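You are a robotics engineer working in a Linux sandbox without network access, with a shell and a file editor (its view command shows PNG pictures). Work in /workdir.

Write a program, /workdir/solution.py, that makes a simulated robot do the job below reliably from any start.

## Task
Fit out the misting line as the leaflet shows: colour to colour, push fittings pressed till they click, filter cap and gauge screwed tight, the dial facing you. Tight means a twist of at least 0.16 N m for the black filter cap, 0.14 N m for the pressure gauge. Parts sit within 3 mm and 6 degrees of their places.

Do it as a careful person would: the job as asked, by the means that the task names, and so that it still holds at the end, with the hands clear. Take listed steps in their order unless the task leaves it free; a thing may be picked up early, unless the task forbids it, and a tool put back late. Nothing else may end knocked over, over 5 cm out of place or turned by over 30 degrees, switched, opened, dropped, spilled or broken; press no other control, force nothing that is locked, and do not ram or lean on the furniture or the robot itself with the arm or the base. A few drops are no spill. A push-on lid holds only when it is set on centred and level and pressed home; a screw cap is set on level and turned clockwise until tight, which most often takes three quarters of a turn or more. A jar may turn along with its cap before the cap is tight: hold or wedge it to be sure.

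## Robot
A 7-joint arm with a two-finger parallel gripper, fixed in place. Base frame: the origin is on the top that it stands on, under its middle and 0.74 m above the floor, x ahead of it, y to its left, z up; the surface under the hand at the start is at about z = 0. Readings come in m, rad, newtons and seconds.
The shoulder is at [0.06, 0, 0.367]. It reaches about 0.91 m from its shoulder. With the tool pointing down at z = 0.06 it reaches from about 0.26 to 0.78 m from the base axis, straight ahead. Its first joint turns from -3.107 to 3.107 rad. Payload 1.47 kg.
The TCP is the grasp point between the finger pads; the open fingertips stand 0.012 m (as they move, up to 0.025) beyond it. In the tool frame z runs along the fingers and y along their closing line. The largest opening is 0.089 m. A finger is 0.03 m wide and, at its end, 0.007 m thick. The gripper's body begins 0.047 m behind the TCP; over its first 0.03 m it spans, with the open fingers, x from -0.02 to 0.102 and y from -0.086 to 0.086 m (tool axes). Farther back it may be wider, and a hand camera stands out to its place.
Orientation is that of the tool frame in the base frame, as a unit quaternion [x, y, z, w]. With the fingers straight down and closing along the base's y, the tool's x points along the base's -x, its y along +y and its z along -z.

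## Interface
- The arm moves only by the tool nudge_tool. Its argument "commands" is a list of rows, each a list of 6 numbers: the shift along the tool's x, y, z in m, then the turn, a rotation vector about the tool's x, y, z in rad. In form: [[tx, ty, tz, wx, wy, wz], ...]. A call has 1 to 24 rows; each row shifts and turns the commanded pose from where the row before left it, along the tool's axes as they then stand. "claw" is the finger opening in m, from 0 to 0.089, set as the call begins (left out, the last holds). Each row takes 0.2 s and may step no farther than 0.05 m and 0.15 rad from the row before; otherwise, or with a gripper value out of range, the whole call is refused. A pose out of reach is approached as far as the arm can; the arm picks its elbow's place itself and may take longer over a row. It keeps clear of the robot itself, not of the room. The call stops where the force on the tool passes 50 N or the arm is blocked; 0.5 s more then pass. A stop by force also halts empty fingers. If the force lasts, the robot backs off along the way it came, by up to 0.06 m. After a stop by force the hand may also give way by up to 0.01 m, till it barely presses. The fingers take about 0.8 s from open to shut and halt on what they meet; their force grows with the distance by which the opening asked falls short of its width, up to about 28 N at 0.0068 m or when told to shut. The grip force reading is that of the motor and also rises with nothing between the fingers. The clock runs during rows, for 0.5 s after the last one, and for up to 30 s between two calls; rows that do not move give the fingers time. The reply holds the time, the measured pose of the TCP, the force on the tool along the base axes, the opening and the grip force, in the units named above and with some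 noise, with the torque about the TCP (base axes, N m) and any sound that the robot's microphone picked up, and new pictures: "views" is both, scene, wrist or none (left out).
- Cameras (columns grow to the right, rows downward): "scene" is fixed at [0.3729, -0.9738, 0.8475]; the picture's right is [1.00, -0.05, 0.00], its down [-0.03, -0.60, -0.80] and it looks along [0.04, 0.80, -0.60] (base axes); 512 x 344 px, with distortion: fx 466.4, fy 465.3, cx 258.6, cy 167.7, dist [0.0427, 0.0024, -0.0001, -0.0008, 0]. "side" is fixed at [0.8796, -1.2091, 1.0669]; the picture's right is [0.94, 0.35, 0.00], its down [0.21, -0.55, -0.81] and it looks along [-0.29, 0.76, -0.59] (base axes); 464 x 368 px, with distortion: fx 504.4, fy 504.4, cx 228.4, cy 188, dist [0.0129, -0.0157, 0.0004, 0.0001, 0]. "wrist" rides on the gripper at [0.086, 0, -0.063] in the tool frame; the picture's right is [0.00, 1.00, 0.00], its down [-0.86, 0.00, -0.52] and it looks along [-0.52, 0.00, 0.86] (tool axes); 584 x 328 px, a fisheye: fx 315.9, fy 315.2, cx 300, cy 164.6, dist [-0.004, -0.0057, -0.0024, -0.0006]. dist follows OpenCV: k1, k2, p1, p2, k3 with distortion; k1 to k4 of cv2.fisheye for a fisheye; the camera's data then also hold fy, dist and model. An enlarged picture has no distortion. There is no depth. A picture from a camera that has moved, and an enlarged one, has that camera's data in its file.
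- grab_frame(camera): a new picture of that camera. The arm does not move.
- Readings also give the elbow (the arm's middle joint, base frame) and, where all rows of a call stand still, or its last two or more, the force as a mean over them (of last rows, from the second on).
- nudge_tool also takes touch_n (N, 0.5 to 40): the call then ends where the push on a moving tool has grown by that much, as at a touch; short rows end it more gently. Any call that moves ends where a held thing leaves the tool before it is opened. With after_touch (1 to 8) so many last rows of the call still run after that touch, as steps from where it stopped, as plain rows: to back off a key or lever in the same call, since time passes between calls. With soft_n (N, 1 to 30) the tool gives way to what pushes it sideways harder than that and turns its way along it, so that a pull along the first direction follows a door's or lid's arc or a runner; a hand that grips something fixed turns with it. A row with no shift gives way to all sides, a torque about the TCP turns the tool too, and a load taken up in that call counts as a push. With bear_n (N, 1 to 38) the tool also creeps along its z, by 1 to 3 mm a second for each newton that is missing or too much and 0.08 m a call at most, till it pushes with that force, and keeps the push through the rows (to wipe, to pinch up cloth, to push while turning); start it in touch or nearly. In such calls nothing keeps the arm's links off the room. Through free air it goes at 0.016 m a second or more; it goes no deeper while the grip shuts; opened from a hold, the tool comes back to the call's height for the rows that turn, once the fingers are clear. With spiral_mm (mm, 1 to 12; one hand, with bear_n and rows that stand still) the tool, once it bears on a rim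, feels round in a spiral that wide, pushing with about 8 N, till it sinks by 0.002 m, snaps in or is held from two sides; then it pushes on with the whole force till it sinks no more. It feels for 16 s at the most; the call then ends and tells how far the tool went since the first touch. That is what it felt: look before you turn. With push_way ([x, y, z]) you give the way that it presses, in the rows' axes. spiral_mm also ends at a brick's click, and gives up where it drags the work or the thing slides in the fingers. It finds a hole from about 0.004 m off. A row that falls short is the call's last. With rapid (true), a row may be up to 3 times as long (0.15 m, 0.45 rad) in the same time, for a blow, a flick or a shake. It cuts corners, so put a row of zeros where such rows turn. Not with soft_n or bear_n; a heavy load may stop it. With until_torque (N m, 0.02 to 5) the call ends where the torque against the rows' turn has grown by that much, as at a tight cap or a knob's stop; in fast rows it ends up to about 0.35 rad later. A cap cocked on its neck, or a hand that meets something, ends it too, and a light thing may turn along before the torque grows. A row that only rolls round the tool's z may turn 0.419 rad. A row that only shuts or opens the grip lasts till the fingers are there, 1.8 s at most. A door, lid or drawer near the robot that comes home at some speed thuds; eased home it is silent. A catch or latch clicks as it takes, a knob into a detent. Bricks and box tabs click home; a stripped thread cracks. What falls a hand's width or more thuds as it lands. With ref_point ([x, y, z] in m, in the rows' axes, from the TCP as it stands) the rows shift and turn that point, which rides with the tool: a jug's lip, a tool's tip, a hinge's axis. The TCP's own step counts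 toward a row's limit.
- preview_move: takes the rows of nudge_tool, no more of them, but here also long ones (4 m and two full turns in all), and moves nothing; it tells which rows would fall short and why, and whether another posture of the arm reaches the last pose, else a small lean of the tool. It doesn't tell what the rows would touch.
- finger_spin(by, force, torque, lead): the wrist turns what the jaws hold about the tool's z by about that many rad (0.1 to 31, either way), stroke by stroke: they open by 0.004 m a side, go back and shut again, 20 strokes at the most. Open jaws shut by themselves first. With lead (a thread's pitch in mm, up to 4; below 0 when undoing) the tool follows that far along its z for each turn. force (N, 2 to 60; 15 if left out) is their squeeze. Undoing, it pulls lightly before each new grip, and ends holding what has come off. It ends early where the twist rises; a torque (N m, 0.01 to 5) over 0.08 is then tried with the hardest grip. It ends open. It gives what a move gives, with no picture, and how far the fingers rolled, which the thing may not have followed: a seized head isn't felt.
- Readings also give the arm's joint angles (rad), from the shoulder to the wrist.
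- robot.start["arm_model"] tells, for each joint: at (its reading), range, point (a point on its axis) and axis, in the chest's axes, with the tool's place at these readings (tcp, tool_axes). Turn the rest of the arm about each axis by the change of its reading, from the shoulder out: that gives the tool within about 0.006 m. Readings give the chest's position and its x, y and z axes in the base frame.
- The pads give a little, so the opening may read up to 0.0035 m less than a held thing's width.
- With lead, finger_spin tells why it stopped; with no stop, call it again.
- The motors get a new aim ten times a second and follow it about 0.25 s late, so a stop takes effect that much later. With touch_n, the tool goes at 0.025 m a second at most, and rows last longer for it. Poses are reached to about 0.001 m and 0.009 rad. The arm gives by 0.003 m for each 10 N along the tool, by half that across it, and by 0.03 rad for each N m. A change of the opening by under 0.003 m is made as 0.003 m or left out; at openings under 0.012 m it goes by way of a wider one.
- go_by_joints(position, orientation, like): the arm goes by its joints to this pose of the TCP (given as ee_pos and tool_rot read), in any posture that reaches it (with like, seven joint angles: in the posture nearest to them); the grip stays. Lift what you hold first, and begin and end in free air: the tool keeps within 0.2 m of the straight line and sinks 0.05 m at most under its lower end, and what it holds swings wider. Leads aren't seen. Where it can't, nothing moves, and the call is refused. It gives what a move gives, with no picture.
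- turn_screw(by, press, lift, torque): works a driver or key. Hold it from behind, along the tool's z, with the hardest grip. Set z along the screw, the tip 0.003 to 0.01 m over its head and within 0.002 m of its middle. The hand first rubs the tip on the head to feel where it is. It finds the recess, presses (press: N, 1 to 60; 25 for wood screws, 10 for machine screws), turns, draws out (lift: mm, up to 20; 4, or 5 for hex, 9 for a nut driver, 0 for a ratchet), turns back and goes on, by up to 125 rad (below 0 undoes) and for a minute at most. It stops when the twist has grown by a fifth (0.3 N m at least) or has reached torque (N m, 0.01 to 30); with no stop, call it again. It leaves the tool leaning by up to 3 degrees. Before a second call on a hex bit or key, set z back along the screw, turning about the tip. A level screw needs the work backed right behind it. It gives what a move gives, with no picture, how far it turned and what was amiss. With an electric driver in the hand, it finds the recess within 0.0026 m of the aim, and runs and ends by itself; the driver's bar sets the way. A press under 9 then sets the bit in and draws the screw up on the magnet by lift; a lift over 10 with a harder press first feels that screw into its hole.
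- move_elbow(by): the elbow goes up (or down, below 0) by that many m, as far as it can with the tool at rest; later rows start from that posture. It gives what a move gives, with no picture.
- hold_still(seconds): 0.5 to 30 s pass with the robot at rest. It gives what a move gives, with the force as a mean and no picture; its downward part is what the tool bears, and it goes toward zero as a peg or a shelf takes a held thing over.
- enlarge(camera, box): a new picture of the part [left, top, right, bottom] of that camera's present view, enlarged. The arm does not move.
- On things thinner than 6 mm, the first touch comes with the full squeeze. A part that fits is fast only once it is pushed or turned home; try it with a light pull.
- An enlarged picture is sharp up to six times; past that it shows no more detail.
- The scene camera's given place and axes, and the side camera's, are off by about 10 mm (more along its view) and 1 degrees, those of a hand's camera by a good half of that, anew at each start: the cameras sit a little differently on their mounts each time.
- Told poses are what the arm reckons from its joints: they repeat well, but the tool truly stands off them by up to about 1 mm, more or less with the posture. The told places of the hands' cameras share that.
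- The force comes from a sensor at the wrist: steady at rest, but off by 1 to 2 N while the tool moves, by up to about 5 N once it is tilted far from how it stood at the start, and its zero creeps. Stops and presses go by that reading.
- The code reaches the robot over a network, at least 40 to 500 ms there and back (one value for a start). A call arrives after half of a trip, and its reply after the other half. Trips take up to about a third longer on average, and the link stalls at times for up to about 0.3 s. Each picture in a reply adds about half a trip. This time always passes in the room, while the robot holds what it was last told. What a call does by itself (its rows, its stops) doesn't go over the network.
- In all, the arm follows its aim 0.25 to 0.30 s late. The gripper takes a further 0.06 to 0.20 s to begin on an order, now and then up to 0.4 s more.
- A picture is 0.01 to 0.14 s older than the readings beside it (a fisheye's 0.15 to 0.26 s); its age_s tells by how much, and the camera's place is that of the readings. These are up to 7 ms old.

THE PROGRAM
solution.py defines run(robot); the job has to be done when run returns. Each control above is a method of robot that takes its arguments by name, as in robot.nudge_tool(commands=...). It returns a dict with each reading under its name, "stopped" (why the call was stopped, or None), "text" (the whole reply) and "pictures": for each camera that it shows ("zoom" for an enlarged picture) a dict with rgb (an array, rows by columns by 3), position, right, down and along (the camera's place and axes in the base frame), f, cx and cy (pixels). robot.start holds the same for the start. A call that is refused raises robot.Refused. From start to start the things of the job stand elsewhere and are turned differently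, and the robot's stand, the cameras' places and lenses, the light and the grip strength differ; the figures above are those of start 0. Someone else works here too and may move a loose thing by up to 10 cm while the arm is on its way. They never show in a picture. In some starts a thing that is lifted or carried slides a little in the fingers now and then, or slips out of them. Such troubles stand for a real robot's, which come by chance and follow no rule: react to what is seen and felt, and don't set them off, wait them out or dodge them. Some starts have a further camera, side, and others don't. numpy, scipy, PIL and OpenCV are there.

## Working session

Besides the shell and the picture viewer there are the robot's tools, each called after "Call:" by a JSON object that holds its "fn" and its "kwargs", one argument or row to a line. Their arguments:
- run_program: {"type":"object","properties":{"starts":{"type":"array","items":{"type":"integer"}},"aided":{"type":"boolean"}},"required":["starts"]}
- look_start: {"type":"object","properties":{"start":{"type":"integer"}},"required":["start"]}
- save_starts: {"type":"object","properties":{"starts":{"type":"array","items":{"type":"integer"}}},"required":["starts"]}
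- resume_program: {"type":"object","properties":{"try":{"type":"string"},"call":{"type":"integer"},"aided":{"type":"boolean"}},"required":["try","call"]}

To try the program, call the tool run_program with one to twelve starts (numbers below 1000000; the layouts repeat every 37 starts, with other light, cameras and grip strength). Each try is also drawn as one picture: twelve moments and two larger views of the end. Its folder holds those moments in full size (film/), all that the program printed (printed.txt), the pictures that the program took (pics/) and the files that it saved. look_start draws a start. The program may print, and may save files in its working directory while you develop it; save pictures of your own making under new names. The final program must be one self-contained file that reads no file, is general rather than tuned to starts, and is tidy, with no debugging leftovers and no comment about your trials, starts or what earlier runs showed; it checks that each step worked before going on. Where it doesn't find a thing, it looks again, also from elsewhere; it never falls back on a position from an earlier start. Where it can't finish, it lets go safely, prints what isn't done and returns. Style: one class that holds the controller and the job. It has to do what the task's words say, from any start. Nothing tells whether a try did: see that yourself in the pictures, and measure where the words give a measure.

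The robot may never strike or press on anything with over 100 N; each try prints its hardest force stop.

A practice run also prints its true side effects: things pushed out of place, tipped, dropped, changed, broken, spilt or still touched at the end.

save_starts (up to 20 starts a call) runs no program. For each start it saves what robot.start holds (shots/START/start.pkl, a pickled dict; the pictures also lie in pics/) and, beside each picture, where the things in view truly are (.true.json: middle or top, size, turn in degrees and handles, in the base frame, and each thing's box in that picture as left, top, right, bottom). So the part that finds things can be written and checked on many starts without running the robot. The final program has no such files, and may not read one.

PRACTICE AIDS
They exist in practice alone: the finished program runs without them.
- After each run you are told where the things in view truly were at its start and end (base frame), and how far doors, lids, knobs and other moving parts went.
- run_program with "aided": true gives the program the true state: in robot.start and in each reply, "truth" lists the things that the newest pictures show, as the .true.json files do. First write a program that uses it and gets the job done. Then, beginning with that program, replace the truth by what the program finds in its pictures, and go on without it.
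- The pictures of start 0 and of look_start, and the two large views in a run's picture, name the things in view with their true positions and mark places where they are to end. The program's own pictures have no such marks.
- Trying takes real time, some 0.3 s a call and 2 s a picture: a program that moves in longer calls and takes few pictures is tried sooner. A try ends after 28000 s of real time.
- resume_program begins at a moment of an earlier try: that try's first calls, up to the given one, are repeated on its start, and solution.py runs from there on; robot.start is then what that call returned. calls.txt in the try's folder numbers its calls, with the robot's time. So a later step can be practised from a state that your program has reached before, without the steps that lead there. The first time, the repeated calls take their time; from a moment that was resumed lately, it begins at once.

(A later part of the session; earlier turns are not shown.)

```bash
cd /workdir && cat src/e_robot.py src/f_grasps.py; cat devrun.py solution.py lv.py
```

```text
# ---------------------------------------------------------------- the robot

FULL_OPENING = 0.089
JOINT_POINTS = np.array([[60, 0, 367], [60, 0, 367], [60, 0, 660], [112.5, 0, 660], [35, 0, 1002.5], [35, 0, 1002.5],
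                         [-41, 0, 1099.5], [-41, 0, 1249.3]]) * MM
JOINT_RANGES = np.array([[-3.05, 3.05], [-2.02, 2.05], [-3.05, 3.05], [-0.05, 3.15], [-3.05, 3.05], [-1.65, 3.1],
                         [-3.05, 3.05]])
# Balls round the links of the upright arm: the joint that carries it, middle and radius in mm.
ARM_BALLS = np.array([
    (1, 60, 0, 367, 68), (1, 60, 80, 367, 60), (1, 60, 70, 450, 62), (1, 60, 0, 510, 56), (2, 70, 0, 590, 56),
    (2, 112, 0, 660, 60), (3, 112, -70, 660, 55), (3, 55, -60, 710, 55), (3, 35, -5, 780, 52), (4, 35, 0, 840, 48),
    (4, 35, -25, 895, 48), (4, 35, -45, 950, 46), (4, 35, -60, 1002, 46), (5, 35, 25, 1002, 52), (5, -41, 0, 970, 46),
    (5, -5, 0, 1005, 48), (5, -41, 0, 1040, 44), (6, -41, 0, 1085, 44)])
HAND_BALLS = np.array([(0, 0, -110, 52), (0, 0, -55, 52), (0, 0, 0, 35), (92, 0, -76, 24)])
STAND = [block((-125, -125, 0), (145, 215, 100)), lathe([(100, 0, "any"), (100, 66, "any"), (430, 66, "any"),
                                                         (430, 0, "any")], shift(0.06, 0, 0), 20)]
POST = [block((-125, 145, 100), (-65, 205, 1000), step=100)]
MOUNT = pose(np.c_[[0, 1, 0], [-0.8556, 0, -0.5177], [-0.5177, 0, 0.8556]], (0.0855, 0, -0.063))


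def knuckle_swing(opening):
    return np.arcsin((35.465 - (88.9 - opening / MM) / 2) / 55)


def finger_tip(opening):
    """How far the fingertips stand beyond the TCP."""
    return (55 * np.cos(knuckle_swing(opening)) - 30) * MM


@lru_cache(None)
def hand_shape(opening_mm):
    """The hand in the tool frame; the finger ends come first."""
    half, tip = opening_mm / 2, finger_tip(opening_mm * MM) / MM
    swing = knuckle_swing(opening_mm * MM)
    shape = [block((-15.5, s * half, tip - 21), (15.5, s * (half + 7), tip), step=4) for s in (1, -1)]
    for s in (1, -1):
        knuckle = shift(0, s * 0.035, -0.091) @ turn(-s * swing * EAST)
        shape += [block((-15.5, s * half, tip - 40), (15.5, s * (half + 14), tip - 21), step=6),
                  block((-16, s * half, tip - 55), (16, s * (half + 22), tip - 39), step=7),
                  block((-16, s * (half + 5), tip - 69), (16, s * (half + 33), tip - 52), step=8),
                  block((-7, s * -6, 0), (7, s * 24, 48), frame=knuckle)]
    return shape + [
        block((-24, -53, -80), (24, 53, -47)), block((-32, -53, -115), (32, 53, -80), step=14),
        block((-39, -50, -150), (39, 50, -115), step=14), block((-61, -22, -130), (-36, 22, -73), step=14),
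        block((-14, -14, -30), (14, 14, 0), frame=MOUNT), block((-7, 0, -28), (7, 85, -12), frame=MOUNT)]


@lru_cache(None)
def hand_points(opening_mm):
    """Points on the hand, and the margin that each keeps for the coarseness of the model."""
    ends, rest = hull_points(hand_shape(opening_mm)[:2]), hull_points(hand_shape(opening_mm)[2:])
    return np.vstack([ends, rest]), np.r_[np.zeros(len(ends)), 4 * MM * ramp(rest[:, 2], 0, -0.06)]


def hand_gaps(frames, opening, obstacles, reach=0.015):
    """How far the hand, at each of frames, keeps off the obstacles."""
    points, margins = hand_points(round(opening / MM))
    return (distance(obstacles, carry_each(frames, points), reach + 4 * MM) - margins).min(1)


def link_frames(joints):
    """For rows of joint angles: the turn and the joint point of every link, then those of the tool."""
    rot, point = np.tile(np.eye(3), (len(joints), 1, 1)), np.tile(JOINT_POINTS[0], (len(joints), 1))
    rots, points = [], []
    for j, angle in enumerate(joints.T[..., None]):
        a, b = ((0, 1), (2, 0))[j % 2]
        cos, sin, first, second, rot = np.cos(angle), np.sin(angle), rot[..., a], rot[..., b], rot.copy()
        rot[..., a], rot[..., b] = cos * first + sin * second, cos * second - sin * first
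        rots.append(rot)
        points.append(point)
        point = point + rot @ (JOINT_POINTS[j + 1] - JOINT_POINTS[j])
    return np.stack(rots + [rot * [-1, -1, 1]], 1), np.stack(points + [point], 1)


def tool_frames(joints):
    rots, points = link_frames(np.atleast_2d(joints))
    frames = np.tile(np.eye(4), (len(rots), 1, 1))
    frames[:, :3, :3], frames[:, :3, 3] = rots[:, -1], points[:, -1]
    return frames


def jacobians(rots, points):
    axes = np.stack([rots[:, j, :, 2 - j % 2] for j in range(7)], 1)
    return np.concatenate([np.cross(axes, points[:, -1:] - points[:, :-1]), axes], 2).transpose(0, 2, 1)


def arm_balls(rots, points):
    link = ARM_BALLS[:, 0]
    return points[:, link] + np.einsum("nbij,bj->nbi", rots[:, link], ARM_BALLS[:, 1:4] * MM - JOINT_POINTS[link])


def solve_joints(frames, joints, rounds=30, relax=1.0):
    """Joint angles that bring the tool to frames, starting from joints, and what each misses by."""
    joints, scale = np.array(joints, float), np.repeat([1, 0.3], 3)
    for left in range(rounds, -1, -1):
        rots, points = link_frames(joints)
        spin = Rotation.from_matrix(frames[:, :3, :3] @ rots[:, -1].transpose(0, 2, 1)).as_rotvec()
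        error = np.c_[frames[:, :3, 3] - points[:, -1], spin] * scale
        if not left:
            return joints, np.linalg.norm(error, axis=1)
        jacobian = jacobians(rots, points) * scale[:, None]
        drift = np.clip(joints, *(JOINT_RANGES.T + [[0.4], [-0.4]])) - joints
        drift[:, 2] -= 0.1 * joints[:, 2]
        drift *= 0.5 * relax * (left > 6)
        push = np.linalg.solve(jacobian @ jacobian.transpose(0, 2, 1) + 1e-4 * np.eye(6),
                               error[..., None] - jacobian @ drift[..., None])
        step = drift + (jacobian.transpose(0, 2, 1) @ push)[..., 0]
        joints += step / np.maximum(1, 2 * abs(step).max(1, keepdims=True))
        if relax:
            joints[:, ::2] = wrap(joints[:, ::2])
        joints[:, 1::2] = np.clip(joints[:, 1::2], *JOINT_RANGES[1::2].T)


def moved_joints(joints, frames):
    """Joint angles at frames that lie near the tool's pose at joints, without a change of posture."""
    return solve_joints(frames, np.broadcast_to(joints, (len(frames), 7)), 12, 0)


def arm_gaps(joints, obstacles):
    """How far the arm's links keep off the obstacles, the bench, the robot's stand and the robot itself."""
    rots, points = link_frames(joints)
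    balls, radii = arm_balls(rots, points), ARM_BALLS[:, 4] * MM
    hand = HAND_BALLS[:, :3] * MM @ rots[:, -1].transpose(0, 2, 1) + points[:, -1:]
    room = np.minimum(distance(obstacles + STAND, balls[:, 8:], 0.12), balls[:, 8:, 2]) - radii[8:]
    post = distance(POST, balls, 0.12) - radii - 0.015
    wrist = np.linalg.norm(balls[:, 11:, None] - balls[:, None, :5], axis=3) - radii[11:, None] - radii[:5]
    folded = np.linalg.norm(hand[:, :, None] - balls[:, None, :12], axis=3) - HAND_BALLS[:, 3:] * MM - radii[:12]
    return np.min([gaps.reshape(len(joints), -1).min(1) for gaps in (room, post, wrist, folded)], axis=0)


def strain(joints, obstacles):
    """The cost of postures: near joint limits, stretched out, twisted or close to something."""
    margins = np.minimum(joints - JOINT_RANGES[:, 0], JOINT_RANGES[:, 1] - joints) + [0, 0, 0, 0.1, 0, 0, 0]
    gaps = arm_gaps(joints, obstacles)
    cost = (ramp(margins, 0.5, 0.1).sum(1) + 1.5 * ramp(gaps, 0.05, 0.01) + ramp(joints[:, 3], 0.8, 0.3)
            + 0.15 * abs(joints[:, 2]) + 0.1 * abs(joints[:, 4]))
    return np.where((margins.min(1) > 0.12) & (gaps > 0.01) & (joints[:, 3] > 0.3), cost, np.inf)


def postures(frames, obstacles, now):
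    """The best joint angles for each of frames and their cost, infinite where there are none."""
    seeds = np.array([(-0.7 * swing, 0.2, swing, 1.9, roll, 1, 0)
                      for swing in (-0.8, 0, 0.8) for roll in (-1.5, 0, 1.5, 3)])
    wrists = carry_each(frames, -0.25 * UP[None])[:, 0]
    seeds = seeds + np.arctan2(wrists[:, 1], wrists[:, 0] - JOINT_POINTS[0, 0])[:, None, None] * np.eye(7)[0]
    joints, miss = solve_joints(np.repeat(frames, seeds.shape[1], 0), seeds.reshape(-1, 7))
    cost = np.where(miss < 1e-3, strain(joints, obstacles) + 0.04 * abs(joints - now).sum(1), np.inf)
    best = cost.reshape(len(frames), -1).argmin(1) + np.arange(len(frames)) * seeds.shape[1]
    return joints[best], cost[best]


# ---------------------------------------------------------------- grasps

PITCHES = np.radians(np.arange(-165, 181, 15))
BENCH = [block((-2000, -2000, -100), (2000, 2000, 0), step=2000)]


def pinches(name):
    """Ways to pinch a part: closing direction, middle and half length of the line of touch, width, cost."""
    ways = []
    for low, high, radius, cost in PARTS[name].bands:
        touch = 8 * EAST if low == high else (high - low) / 2 * UP
        ways.append((NORTH, (low + high) / 2 * UP * MM, touch * MM, 2 * radius * MM, cost))
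    if name == "gauge":
        ways += [(np.array([0, np.cos(a), np.sin(a)]), middle_of(name), 8 * MM * EAST, 44 * MM, 0.5)
                 for a in (-0.8, -0.4, 0.4, 0.8)]
    elif length_of(name) < 0.07:
        ways.append((UP, middle_of(name), 4 * MM * EAST, length_of(name), 0.8))
    return ways


@lru_cache(None)
def grasps_of(name):
    """Tool poses in the part's frame at which the pads hold it and the hand touches it nowhere else."""
    found = []
    for way, (closing, middle, touch, width, cost) in enumerate(pinches(name)):
        tip, line = finger_tip(width), middle + np.linspace(-1, 1, 17)[:, None] * touch
        points, margins = hand_points(round(width / MM))
        for index, pitch in enumerate(PITCHES):
            base = pose(pos=middle) @ turn(pitch * closing) @ pose(np.c_[-EAST, closing, np.cross(closing, EAST)])
            for side, depth in itertools.product((0, -4, 4, -8, 8, -11, 11), (3, 4.5, 6, 8, 10, 13)):
                frame = base @ shift(side * MM, 0, depth * MM - tip)
                local = carry(inverse(frame), line)
                inside = np.minimum(15 * MM - abs(local[:, 0]), tip - local[:, 2])
                held = np.mean(inside > 1.5 * MM) * 2 * np.linalg.norm(touch)
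                if held > 5 * MM and inside.max() > 3.5 * MM and (
                        distance(SHAPES[name], carry(frame, points), 5 * MM) - margins).min() > -0.7 * MM:
                    price = cost + ramp(held, 0.013, 0.004) + 0.6 * ramp(inside.mean(), 0.008, 0.001) + 0.01 * abs(side)
                    found += [SimpleNamespace(frame=frame, width=width, opening=min(width + slack, FULL_OPENING),
                                              cost=price + extra, family=way * len(PITCHES) + index)
                              for slack, extra in ((14 * MM, 0), (7 * MM, 0.5))]
    return sorted(found, key=lambda grasp: grasp.cost)


def like(name, frame, other):
    """A part's pose, turned about the part's own axis to match another one if that makes no difference."""
    return frame if name == "gauge" else aimed(frame[:3, 2], other[:3, 0], frame[:3, 3])


def spun(frame):
    """A pose turned every way about its axis, at no cost."""
    return [(frame @ turn(roll * UP), 0) for roll in np.arange(24) * np.pi / 12]


def twins(name, frame):
    """Poses in which a resting part looks the same, each with the cost of gripping it that way."""
    axis = frame[:3, 2]
    if name == "gauge":
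        return [(frame @ turn(roll * UP), 0) for roll in (0, np.pi)]
    if abs(axis[2]) > 0.7:
        return spun(frame)
    return [(aimed(axis, UP, frame[:3, 3]) @ turn((roll + lean) * UP), 2 * abs(lean))
            for roll in (0, np.pi) for lean in (0, -0.25, 0.25, -0.5, 0.5)]


def stances(name, grasps, poses, obstacles, supports, now, hover):
    """What each grasp costs at each of a part's poses, which come with costs of their own.

    The table holds lower bounds from the arm's postures. Its function best(g) also weighs how close
    the hand comes to things, and gives the least cost of grasp g and the index of that pose.
    """
    frames = np.array([frame for frame, _ in poses]) @ np.array([grasp.frame for grasp in grasps])[:, None]
    corners = np.array([[(x, side * (grasp.width / 2 + 7 * MM), finger_tip(grasp.width))
                         for x in (-15.5 * MM, 15.5 * MM) for side in (1, -1)] for grasp in grasps])
    low = np.einsum("gpj,gcj->gpc", frames[:, :, 2, :3], corners).min(2) + frames[:, :, 2, 3]
    usable = (low > 1.3 * MM) & (frames[:, :, 2, 3] - 0.15 * frames[:, :, 2, 2] > 0.06) & (frames[:, :, 2, 2] < 0.15)
    bounds, joints = np.full(usable.shape, np.inf), np.zeros(usable.shape + (7,))
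    rows, columns = np.nonzero(usable)
    if len(rows):
        families = np.array([grasp.family for grasp in grasps])
        _, first, group = np.unique(families[rows] * len(poses) + columns, return_index=True, return_inverse=True)
        samples = frames[rows[first], columns[first]]
        angles, cost = postures(samples, obstacles, now)
        above, miss = solve_joints(shift(0, 0, hover) @ samples, angles, 8, 0)
        cost = np.where((miss < 1e-3) & np.isfinite(strain(above, obstacles)), cost, np.inf)
        cost += 0.6 * np.arccos(np.clip(-samples[:, 2, 2], -1, 1)) ** 2 + 0.3 * ramp(samples[:, 2, 0], 0, -1)
        bounds[rows, columns], joints[rows, columns] = cost[group], angles[group]
        bounds += [cost for _, cost in poses]

    @lru_cache(None)
    def best(g):
        least = (np.inf, None)
        for p in np.argsort(bounds[g]):
            if bounds[g, p] >= least[0] - 0.1:
                break
            cost = bounds[g, p] + crowding(frames[g, p], grasps[g], obstacles + STAND, supports,
                                           placed(SHAPES[name], poses[p][0]))
            least = (cost, p) if cost < least[0] else least
        return least

    return SimpleNamespace(bounds=bounds, frames=frames, joints=joints, best=best)


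def crowding(frame, grasp, obstacles, supports, own):
    """The cost of how close the hand comes to obstacles as it comes down to frame and shuts.

    The supports of the part, and its own solids, may be passed closely.
    """
    frames = np.array([shift(0, 0, height) @ frame for height in (0, 0.008, 0.02, 0.035)])
    if min(hand_gaps(frames[:1], opening, supports, 2 * MM)[0] for opening in (grasp.opening, grasp.width)) < 1.2 * MM:
        return np.inf
    gap = min(hand_gaps(frames[:1], grasp.width, obstacles)[0], hand_gaps(frames, grasp.opening, obstacles).min())
    if gap < MM or hand_gaps(frames[1:], grasp.opening, own, 2 * MM).min() < 0:
        return np.inf
    return 0.5 * ramp(gap, 0.015, 0.005) + 1.5 * ramp(gap, 0.005, 0.001)


def cheapest(grasps, *tables, patience=150):
    """The grasp that costs least over the tables, as far as patience goes after the first: its cost and index."""
    bounds = np.array([grasp.cost for grasp in grasps]) + sum(table.bounds.min(1) for table in tables)
    least = (np.inf, None)
    for g in np.argsort(bounds):
        patience -= least[1] is not None
        if bounds[g] >= least[0] - 0.1 or patience < 0:
            break
        cost = grasps[g].cost
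        for table in tables:
            cost += table.best(g)[0] if cost < least[0] else 0
        least = (cost, g) if cost < least[0] else least
    return least


"""dev wrapper: logging, checkpoints"""
import sys,time,pickle,os,traceback,glob,json
sys.path.insert(0,'/workdir')
import core as C, numpy as np, cv2
from viz import draw
np.set_printoptions(precision=4,suppress=True,linewidth=200)
NAMES={'filter screen':'screen','black filter cap':'cap','pressure gauge':'gauge','red tap knob':'knob','white bung':'bung'}
for c in C.COLOURS: NAMES.update({c+' riser':c+' riser',c+' check valve':c+' valve',c+' mist nozzle':c+' nozzle'})
LOG=open('log.txt','w',buffering=1)
T0=time.time()
def log(*a): print(*a,file=LOG)
SKIP=('stopped','text','clock','ee_pos','tool_rot','wrist_force','ft_torque','opening','gripper_force','joint angles','elbow',"joints allow a turn about the tool's z of",'chest position','chest axes','truth','pictures','arm_model','mean force')
class Proxy:
    def __init__(s,robot,n=0): s.r=robot; s.start=robot.start; s.Refused=robot.Refused; s.n=n; s.truth={}; s.real=0; s.last=robot.start
    def __getattr__(s,k):
        f=getattr(s.r,k)
        def call(**a):
            t=time.time()
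            try: r=f(**a)
            except s.Refused as e: log('   REFUSED',k,e,np.array(a.get('like',0)).round(2)); raise
            s.real+=time.time()-t; s.n+=1
            for x in r.get('truth',[]) or []: s.truth[NAMES.get(x['name'],x['name'])]=x
            if k in('enlarge','grab_frame'): log('  #%d %s %s'%(s.n,k,a.get('box','')))
            else:
                s.last=r
                o={q:v for q,v in a.items() if q not in('commands','position','orientation','like')}
                if 'like' in a: o['q']=r['joint angles']; o['dq']=float(abs(np.array(a['like'])-r['joint angles']).max().round(2))
                if 'commands' in a: o['sum']=(np.sum(a['commands'],0)*1000).round(1).tolist()
                log('  #%d t%.0f %s'%(s.n,r['clock'],k[:5]),o,(np.array(r['ee_pos'])*1000).round(1),'F',r.get('mean force',r['wrist_force']),r['ft_torque'],'op',r['opening'],r['stopped'] or '',{q:v for q,v in r.items() if q not in SKIP and not q.startswith('stop')} or '')
            return r
        return call
_best=C.best_fit
CUR=[None]; COUNT=[0]
def best_fit(shape,guesses,view,screens,*a,**k):
    f=_best(shape,guesses,view,screens,*a,**k); me=CUR[0]
    name=next((n for n,s in C.SHAPES.items() if s is shape),None) or '?'
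    log('    fit',name,'m%.2f p%.2f s%.2f'%(f.merit,getattr(f,'paint',0),getattr(f,'support',0)),(f.frame[:3,3]*1000).round(1),f.frame[:3,2].round(3))
    if f.merit>0.4 or len(guesses)<15:
        COUNT[0]+=1
        cv2.imwrite('fit_%04d_%03d_%s.jpg'%(me.robot.n,COUNT[0],name.replace(' ','_')),draw(view,C.placed(shape,f.frame),screens))
    return f
C.best_fit=best_fit
def traced(cls,names):
    for n in names:
        if not hasattr(cls,n): continue
        def mk(n,f):
            def g(s,*a,**k):
                t=time.time(); r0=s.robot.real
                log('>',n,*[x for x in a if isinstance(x,(str,float,int))])
                try: return f(s,*a,**k)
                except RuntimeError as e: log('!',n,e); raise
                finally:
                    d=time.time()-t
                    if d>3: log('<',n,'%.1fs (robot %.1fs)'%(d,s.robot.real-r0))
            return g
        setattr(cls,n,mk(n,getattr(cls,n)))
def save(f,tag):
    d={k:v for k,v in vars(f).items() if k not in('robot',)}
    pickle.dump((f.robot.n,d),open('ck_%s.pkl'%tag.replace(' ','_'),'wb')); log('CHECKPOINT',tag,f.robot.n)
def make(robot,ck=None):
    if ck is None: f=C.Fitter(Proxy(robot))
    else:
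        n,d=pickle.load(open(ck,'rb')); f=C.Fitter.__new__(C.Fitter); vars(f).update(d); f.robot=Proxy(robot,n)
        if 'ee_pos' in robot.start: f.read(robot.start)
    CUR[0]=f; return f
def errors(f):
    out=[]
    for n,fr in f.places.items():
        if n in f.robot.truth:
            c=C.carry(fr,[0,0,C.length_of(n)/2]); out.append('%s %s'%(n,((c-f.robot.truth[n]['centre'])*1000).round(0).astype(int)))
    return '; '.join(out)
import sys; sys.path.insert(0,'/workdir')
from devrun import *
from core import *
traced(C.Fitter,'survey calibrate search scan identify look_at travel route examine fetch pick put_down present inspect sight_base layovers set_in push press hover grip regrip face_dial screw_in fasten fit'.split())
def run(robot):
    f=make(robot)
    try:
        f.survey(); f.calibrate()
        log('cor',C.twist(f.correction)*1000,'miss %.2f'%(f.miss*1000),'line',f.line[:3,3],np.degrees(C.bearing(f.line[:3,0])))
        f.search(list(C.PARTS)); f.unseen=[]
        print('missing',[n for n in C.PARTS if n not in f.places],'line %.1f'%np.degrees(C.bearing(f.line[:3,0])))
        for name in PARTS:
            save(f,name)
            ok=f.fit(name); log('RESULT',name,ok,name in f.places and f.proud(name))
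            if not ok: print('FAILED',name); break
    except Exception: print(traceback.format_exc()[-500:])
    print('real %.0f robot %.0f calls %d'%(time.time()-T0,f.robot.real,f.robot.n))
"""compact log viewer: lv.py run start from_regex [n] [skip]"""
import sys,re
L=open('/workdir/runs/%s_start%s/log.txt'%(sys.argv[1].zfill(3),sys.argv[2])).read().split('\n')
hits=[i for i,l in enumerate(L) if re.search(sys.argv[3],l)]
n=int(sys.argv[4]) if len(sys.argv)>4 else 40; k=int(sys.argv[5]) if len(sys.argv)>5 else 0
i=hits[k]; rng=L[i:i+3*n] if n>0 else L[max(0,i+3*n):i+1]
out=[]
for l in rng:
    if re.match(r'(> (route|travel|scan|inspect)|<)',l) or 'grab_frame' in l or 'enlarge' in l: continue
    l=re.sub(r"'push_way': \[.*?\], ","",l); l=re.sub(r"stopped in row (\d+): (.{0,34}).*?(\{|$)",r"STOP\1 \2 \3",l)
    l=re.sub(r"(\d\.\d\d)\d+",r"\1",l) if 'op ' not in l else re.sub(r"(\d\.\d{4})\d+",r"\1",l)
    l=re.sub(r" t\d+ nudge"," n",l); l=l.replace("'","").replace("sum: ","").replace(", ",",").replace("-0.0,","0,").replace("0.0,","0,").replace(",0.0]",",0]").replace("  "," ").replace("0,0,0,0,0,0","still")
    out.append(l.strip()[:190])
print('\n'.join(out[:n] if n>0 else out[n:]))
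```

```bash
cd /workdir && sed -n 1,345p src/g_fitter.py
```

```text
# ---------------------------------------------------------------- the job

HOVER, WIDE = 0.05, 0.07
TIGHT = 0.3
STILL = [0.0] * 6
SURVEY = [0.06 * EAST + 0.42 * heading(angle) for angle in (0.7, 0, -0.7)]
# Where the camera looks for loose parts, in the line's frame, and from how high.
LOOKOUTS = [(x, y, height) for height in (0.5, 0.35) for y in (0.05, -0.17) for x in (-0.25, 0.25, 0)]
# For calibration: the first of three ports in view, from how far, at what lean and from which side.
SIGHTINGS = [(3, 0.5, 0, 0), (0, 0.22, 0, 0), (2, 0.26, 0.5, 0), (4, 0.26, 0.6, -np.pi / 2), (0, 0.26, 0.6, np.pi / 2),
             (2, 0.26, 0.6, np.pi), (3, 0.22, 0, np.pi), (3, 0.5, 0, np.pi)]
LEVEL = [3 * MM, 3 * MM, 0, 0, 0, 0]


def slab(height):
    return [block((-2000, -2000, 0), (2000, 2000, height / MM), step=2000)]


def floats(values):
    return [float(value) for value in values]


class Fitter:
    """Drives the robot, keeps what is known of the bench and fits the parts. Mishaps are RuntimeErrors."""

    def __init__(self, robot):
        self.robot = robot
        self.held, self.clicks = None, 0
        self.read(robot.start)
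        self.lens = make_view(robot.start["pictures"]["wrist"])
        self.mount = inverse(self.tool) @ self.lens.told
        self.correction, self.balance = np.eye(4), 1
        self.line = self.leaflet = None
        self.fixed, self.holder = [], []
        self.unseen = slab(0.28)
        self.places = {}
        self.fitted = []
        self.last_seen = None
        self.chance = np.random.default_rng(0)

    def things(self, *without):
        """The solids of all that is known to stand on the bench, but for the named parts."""
        return self.fixed + self.holder + [solid for name, frame in self.places.items() if name not in without
                                           for solid in placed(SHAPES[name], frame)]

    def note_line(self, line):
        self.line = line
        self.fixed = placed(LINE + SURROUNDS, line) + placed(LEAFLET, self.leaflet)
        self.places.update({name: line @ shift(x * MM, 0, 0) for name, x in PORTS.items()})

    # ------------------------------------------------------------ moving

    def read(self, reply):
        self.tool = pose(Rotation.from_quat(reply["tool_rot"]).as_matrix(), reply["ee_pos"])
        self.joints, self.opening = np.array(reply["joint angles"]), reply["opening"]
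        self.wrench = np.r_[reply.get("mean force", reply["wrist_force"]), reply["ft_torque"]]
        self.short = any(key.startswith("out of reach") for key in reply)
        self.clicks += any(sound in str(reply.get("heard")) for sound in ("snap", "click"))
        if self.held and self.opening < 2 * MM:
            self.held, self.last_seen = None, self.tool[:3, 3]
            raise RuntimeError("it has slipped out of the fingers")
        return reply["stopped"]

    def nudge(self, rows, **options):
        return self.read(self.robot.nudge_tool(commands=[floats(row) for row in rows], **options))

    def claw(self, opening):
        for _ in range(3):
            if not self.nudge([STILL], claw=float(opening)) and self.opening > opening - 3.5 * MM:
                return

    def glide(self, target, **options):
        """Move in a straight line; returns why the move was stopped, if it was."""
        step = twist(inverse(self.tool) @ target)
        count = int(max(np.linalg.norm(step[:3]) / 0.03, np.linalg.norm(step[3:]) / 0.12)) + 1
        rows = [np.r_[step[:3] @ turn(step[3:] * k / count)[:3, :3], step[3:]] / count for k in range(count)] + [STILL]
        for first in range(0, len(rows), 24):
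            stopped = self.nudge(rows[first:first + 24], **options)
            if stopped:
                return stopped

    def settle(self, target, within=0.5 * MM, point=np.zeros(3), **options):
        """Move through free air until a point of the tool is where target puts it."""
        for _ in range(4):
            miss = carry(target, point) - carry(self.tool, point)
            # The joints overshoot on very short moves.
            if self.glide(shift(-0.5 * miss * (np.linalg.norm(miss) < 1.5 * MM)) @ target, **options):
                raise RuntimeError("the hand met something")
            if np.linalg.norm(carry(self.tool, point) - carry(target, point)) < within:
                return
        if np.linalg.norm(self.tool[:3, 3] - target[:3, 3]) > within + 2 * MM:
            raise RuntimeError("a pose is out of reach")

    def rise(self, height, **options):
        return self.glide(shift(0, 0, height) @ self.tool, **options)

    def gaps(self, joints, obstacles):
        """How far the arm, the hand and its load keep off things in each of these postures."""
        points = hand_points(round(min(self.opening, FULL_OPENING) / MM))[0][::3]
        if self.held:
            points = np.vstack([points, carry(self.held.frame, hull_points(SHAPES[self.held.name])[::9])])
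        hand = distance(obstacles + STAND + POST + BENCH, carry_each(tool_frames(joints), points), 0.03)
        return np.minimum(hand.min(1), arm_gaps(joints, obstacles) + 0.01)

    def overhead(self, frame, joints):
        """The lowest pose straight above frame from which the arm can swing clear of loose things, and its joints."""
        frames = np.array([shift(0, 0, height) @ frame for height in np.arange(0, 0.27, 0.02)])
        angles, miss = moved_joints(joints, frames)
        things = self.things() + self.unseen
        reached = np.logical_and.accumulate(np.r_[True, ((miss < 1e-3) & np.isfinite(strain(angles, things)))[1:]])
        clear = self.gaps(angles[reached], things + slab(0.125)) > 0.022
        index = clear.argmax() if clear.any() else reached.sum() - 1
        return frames[index], angles[index]

    def route(self, first, last, detour):
        """Postures between which the joints can run evenly with nothing in the way."""
        for height in (0.125, 0.07, 0.0):
            things = self.things() + self.unseen + slab(height)
            need = min(0.02, self.gaps(np.array([first, last]), things).min() - 0.003)
            for attempt in range(detour, 150 if need > 0.008 or not height else 0):
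                vias = first + np.linspace(0, 1, 2 + min(attempt, 1 + attempt % 2))[1:-1, None] * (last - first)
                if attempt:
                    vias += self.chance.normal(0, min(attempt / 100, 0.7), vias.shape)
                    raised = shift(0, 0, self.chance.uniform(0, 0.25)) @ tool_frames(vias)
                    vias = np.clip(solve_joints(raised, vias, 4, 0)[0], *(JOINT_RANGES.T + [[0.15], [-0.15]]))
                path = np.vstack([first, vias, last])
                if all(self.gaps(np.vstack([np.linspace(a, b, 2 + int(abs(b - a).max() / pitch))
                                            for a, b in zip(path, path[1:])]), things).min() > need
                       for pitch in (0.4, 0.05)):
                    return path
        raise RuntimeError("no free way for the arm")

    def travel(self, frame, joints):
        """Rise, swing over to above frame and come down to it."""
        above, _ = self.overhead(self.tool, self.joints)
        if above[2, 3] > self.tool[2, 3] + MM:
            self.glide(above)
        last = self.overhead(frame, joints)[1]
        for detour in (0, 20, 30, 40):
            path = self.route(self.joints, last, detour)
            try:
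                for a, b in zip(path, path[1:]):
                    for angles in np.linspace(a, b, 2 + int(abs(b - a).max() / 0.8))[1:]:
                        self.swing(angles)
            except self.robot.Refused:
                continue
            return self.settle(frame, 2 * MM)
        raise RuntimeError("the arm refuses the way")

    def swing(self, joints, splits=3):
        """Go to a posture by the joints, in shorter steps if the robot refuses."""
        frame = tool_frames(joints)[0]
        quaternion = Rotation.from_matrix(frame[:3, :3]).as_quat()
        try:
            reply = self.robot.go_by_joints(position=floats(frame[:3, 3]), orientation=floats(quaternion),
                                            like=floats(joints))
        except self.robot.Refused:
            if not splits:
                raise
            self.swing((self.joints + joints) / 2, splits - 1)
            return self.swing(joints, splits - 1)
        if self.read(reply):
            raise RuntimeError("the arm was stopped on its way")

    # ------------------------------------------------------------ looking

    def view_of(self, picture):
        view = make_view(picture, self.correction, self.balance)
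        view.tool = view.told @ inverse(self.mount)
        view.hand = placed(hand_shape(round(min(self.opening, FULL_OPENING) / MM))[:-2], view.tool)
        return view

    def wide(self):
        view = self.view_of(self.robot.grab_frame(camera="wrist")["pictures"]["wrist"])
        load = placed(SHAPES[self.held.name], view.tool @ self.held.frame) if self.held else []
        view.hidden = covered(view, view.hand + load)
        return view

    def lens_at(self, tool):
        return SimpleNamespace(**{**vars(self.lens), "frame": tool @ self.mount @ self.correction})

    def zoom(self, point, half):
        """An enlarged view of what lies within half of a point, or None if the camera doesn't see the point."""
        lens = self.lens_at(self.tool)
        pixel, size = project(lens, point), np.array(lens.rgb.shape[1::-1])
        if not framed(lens, pixel):
            return None
        side = int(np.clip(2 * half * pixels_per_metre(lens, point), 80, size[1]))
        corner = np.clip(pixel - side / 2, 0, size - side).astype(int)
        box = [int(edge) for edge in (*corner, *(corner + side))]
        return self.view_of(self.robot.enlarge(camera="wrist", box=box)["pictures"]["zoom"])

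    def look_at(self, point, reach, lean=0.0, sides=None, without=()):
        """Bring the camera to reach from a point, leaning from the vertical towards the best of sides."""
        sides = spaced(0, 2 * np.pi, 0.4) if sides is None else sides
        cameras = [aimed(-np.cos(lean) * UP - np.sin(lean) * heading(side), heading(side - np.pi / 2), point)
                   for side in sides]
        frames = np.array([camera @ shift(0, 0, -reach) @ inverse(self.mount) for camera in cameras])
        things = self.things() + self.unseen
        joints, cost = postures(frames, things, self.joints)
        cost += 0.1 * abs(joints - self.joints).sum(1)
        cost += [2 * ~in_sight(point[None] + 0.01 * UP, (frame @ self.mount)[:3, 3], self.things(*without))[0]
                 for frame in frames]
        cost[self.gaps(joints, things) < 0.025] = np.inf
        if np.isinf(cost.min()):
            return False
        self.travel(frames[cost.argmin()], joints[cost.argmin()])
        return True

    def survey(self):
        """Find the line and the leaflet from high up."""
        views = []
        for point in sorted(SURVEY, key=lambda p: p[1] * -np.sign(self.tool[1, 3])) + [
                0.06 * EAST + r * heading(angle) for r in (0.5, 0.3) for angle in (-1.1, -0.35, 0.35, 1.1)]:
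            if self.look_at(point, 0.55, sides=bearing(point - 0.06 * EAST) + np.array([0, np.pi])):
                views.append(self.wide())
            if len(views) >= len(SURVEY):
                self.balance = white_balance([view.rgb for view in views])
                for view in views:
                    view.balance, view.cache = self.balance, {}
                line = find_line(views)
                if line is not None:
                    self.leaflet, self.unseen = find_leaflet(views, line), slab(0.12)
                    return self.note_line(line)
        raise RuntimeError("the line is not to be seen")

    def calibrate(self):
        """Find how the camera truly sits on the hand, and the line's exact pose, by sighting the ports all round."""
        shots, away = [], bearing(self.line[:3, 1])
        for first, reach, lean, side in SIGHTINGS:
            names = list(PORTS)[first:first + 3]
            middle = top_of(names[1], self.places[names[1]])
            if self.look_at(middle, reach, lean, away + side + np.linspace(-0.9, 0.9, 7), names):
                view = self.zoom(middle, 0.095)
                shots += [(view, name) for name in names]
        for radius in (0.016, 0.003):
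            sightings = []
            for view, name in shots:
                view.frame = view.told @ self.correction
                fit = best_fit(SHAPES[name], [self.places[name]], view, self.things(name) + view.hand, radius, LEVEL)
                if fit.merit > 0.55:
                    point = top_of(name, shift(PORTS[name] * MM, 0, 0))
                    sightings.append((view, point, project(view, top_of(name, fit.frame))))
            if len(sightings) < 9:
                raise RuntimeError("the ports are not to be made out")
            self.correction, line, self.miss = camera_correction(sightings, self.line)
            self.note_line(line)

    def resting_fit(self, name, view, pixel, radius):
        """The best fit among all the ways in which a part can rest with its middle near a pixel."""
        point = on_level(view, pixel, 0.02) * [1, 1, 0] + 0.005 * UP
        floors = [round(solid.bounds[1, 2], 3) for solid in placed([BOARD], self.line) + self.holder
                  if distance([solid], point) < 0.008]
        guesses = [shift(on_level(view, pixel, middle[2]) - middle) @ frame for floor in [0] + floors
                   for frame in rest_poses(name, floor) for middle in [carry(frame, middle_of(name))]]
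        walls = self.fixed + [solid for other in list(PORTS) + self.fitted
                              for solid in placed(SHAPES[other], self.places[other])]
        return best_fit(SHAPES[name], guesses, view, walls + view.hand, radius, slack_of(name), walls=walls)

    def measure(self, name):
        """Correct a loose part's pose from an enlarged view. Returns the view, or None if the part isn't there."""
        frame = self.places[name]
        view = self.zoom(centre_of(name, frame), length_of(name) / 2 + 0.018)
        if view:
            fit = best_fit(SHAPES[name], [frame], view, self.things(name) + view.hand, 0.008, slack_of(name))
            if fit.merit < 0.82:
                rival = self.resting_fit(name, view, project(view, carry(frame, middle_of(name))), 0.014)
                fit = rival if rival.rank > fit.rank + 0.04 else fit
            if fit.merit > 0.5:
                self.places[name] = like(name, fit.frame, frame)
                return view

    def examine(self, name):
        """Measure a part that may lie askew from two sides."""
        sights, sides = [], spaced(0, 2 * np.pi, 0.4)
        for _ in range(2):
            if self.look_at(centre_of(name, self.places[name]), 0.24, 0.45, sides, [name]):
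                view = self.measure(name)
                sights += [(view, self.things(name) + view.hand)] if view else []
                sides = sides[np.cos(sides - bearing(-(self.tool @ self.mount)[:3, 2])) < 0.1]
        if sights:
            frame = self.places[name]
            fitted, _ = refine(SHAPES[name], frame, sights, [3 * MM] * 3 + [0.15] * 3, shift(centre_of(name, frame)))
            self.places[name] = like(name, fitted, frame)

    def scan(self):
        """From where the camera is, forget loose parts that are gone and pick out those that are missing."""
        view = self.wide()
        loose = [name for name in PARTS if name not in self.fitted and not (self.held and self.held.name == name)]
        for name in [name for name in loose if name in self.places]:
            frame, screens = self.places[name], self.things(name) + view.hand + STAND
            points = carry(frame, hull_points(SHAPES[name])[::25])
            shown = framed(view, project(view, points), 10) & in_sight(points, view.frame[:3, 3], screens)
            if shown.mean() > 0.7 and np.linalg.norm(points[0] - view.frame[:3, 3]) < 0.33 and (
                    slide_search(SHAPES[name], frame, view, screens, 3 * MM)[0] < 0.45 and not self.measure(name)):
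                del self.places[name]
        for paint in dict.fromkeys(PARTS[name].paint for name in loose if name not in self.places):
            names = [name for name in loose if PARTS[name].paint == paint]
            pixels = spots(view, paint, 0.045 if paint == "black" else 0.022, self.explained(view))
            points = on_level(view, pixels, 0.02)
            near = (abs(carry(inverse(self.line), points)[:, :2]) < [0.6, 0.42]).all(1) & (points[:, 0] > -0.08)
            for pixel in pixels[near & framed(view, pixels, 12)][:len(names) + 2]:
                if any(name not in self.places for name in names) and not self.explained(view)[pixel[1], pixel[0]]:
                    self.identify(names, view, pixel)

    def explained(self, view):
        """The mask of the pixels that show known things other than wood."""
        solids = [solid for solid in self.things() if solid.section is not None or 0.03 < solid.bounds[1, 2] < 1]
        return covered(view, solids + STAND + POST) | view.hidden

    def identify(self, names, wide, pixel):
        """See which of the named parts shows at a pixel of a wide view, and note its pose."""
        point = on_level(wide, pixel, 0.02)
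        view = self.zoom(point, 0.065)
        fits = {name: self.resting_fit(name, view, project(view, point), 0.025) for name in names if view}
        name = max(fits, key=lambda name: fits[name].rank, default=None)
        if name and fits[name].merit > (0.75 if name in self.places else 0.55):
            self.places[name] = fits[name].frame
            self.note_holder()

    def note_holder(self):
        """The holder lies under the risers for as long as two of them stand in it."""
        standing = [(50 * MM * offset, self.places[name][:3, 3]) for offset, name in
                    ((-1, "green riser"), (0, "blue riser"), (1, "yellow riser"))
                    if name in self.places and name not in self.fitted and self.places[name][2, 2] > 0.9]
        if len(standing) > 1:
            (near, first), (far, last) = standing[0], standing[-1]
            if abs(np.linalg.norm(last - first) - (far - near)) < 6 * MM:
                self.holder = placed(HOLDER, level_pose(*first[:2], bearing(last - first)) @ shift(-near, 0, 0))

    def search(self, names, near=None):
        """Look from one place after another until the named parts are found."""
        points = [(carry(self.line, [x, y, 0]), height) for x, y, height in LOOKOUTS]
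        for point, height in ([] if near is None else [(near * [1, 1, 0], 0.35)]) + points:
            if all(name in self.places for name in names):
                return
            if self.look_at(point, height):
                self.scan()

    # ------------------------------------------------------------ carrying

    def seat(self, name, above=0.0):
        return self.line @ shift(0, 0, above) @ PARTS[name].seat

    def bench_table(self, name, grasps, poses):
```

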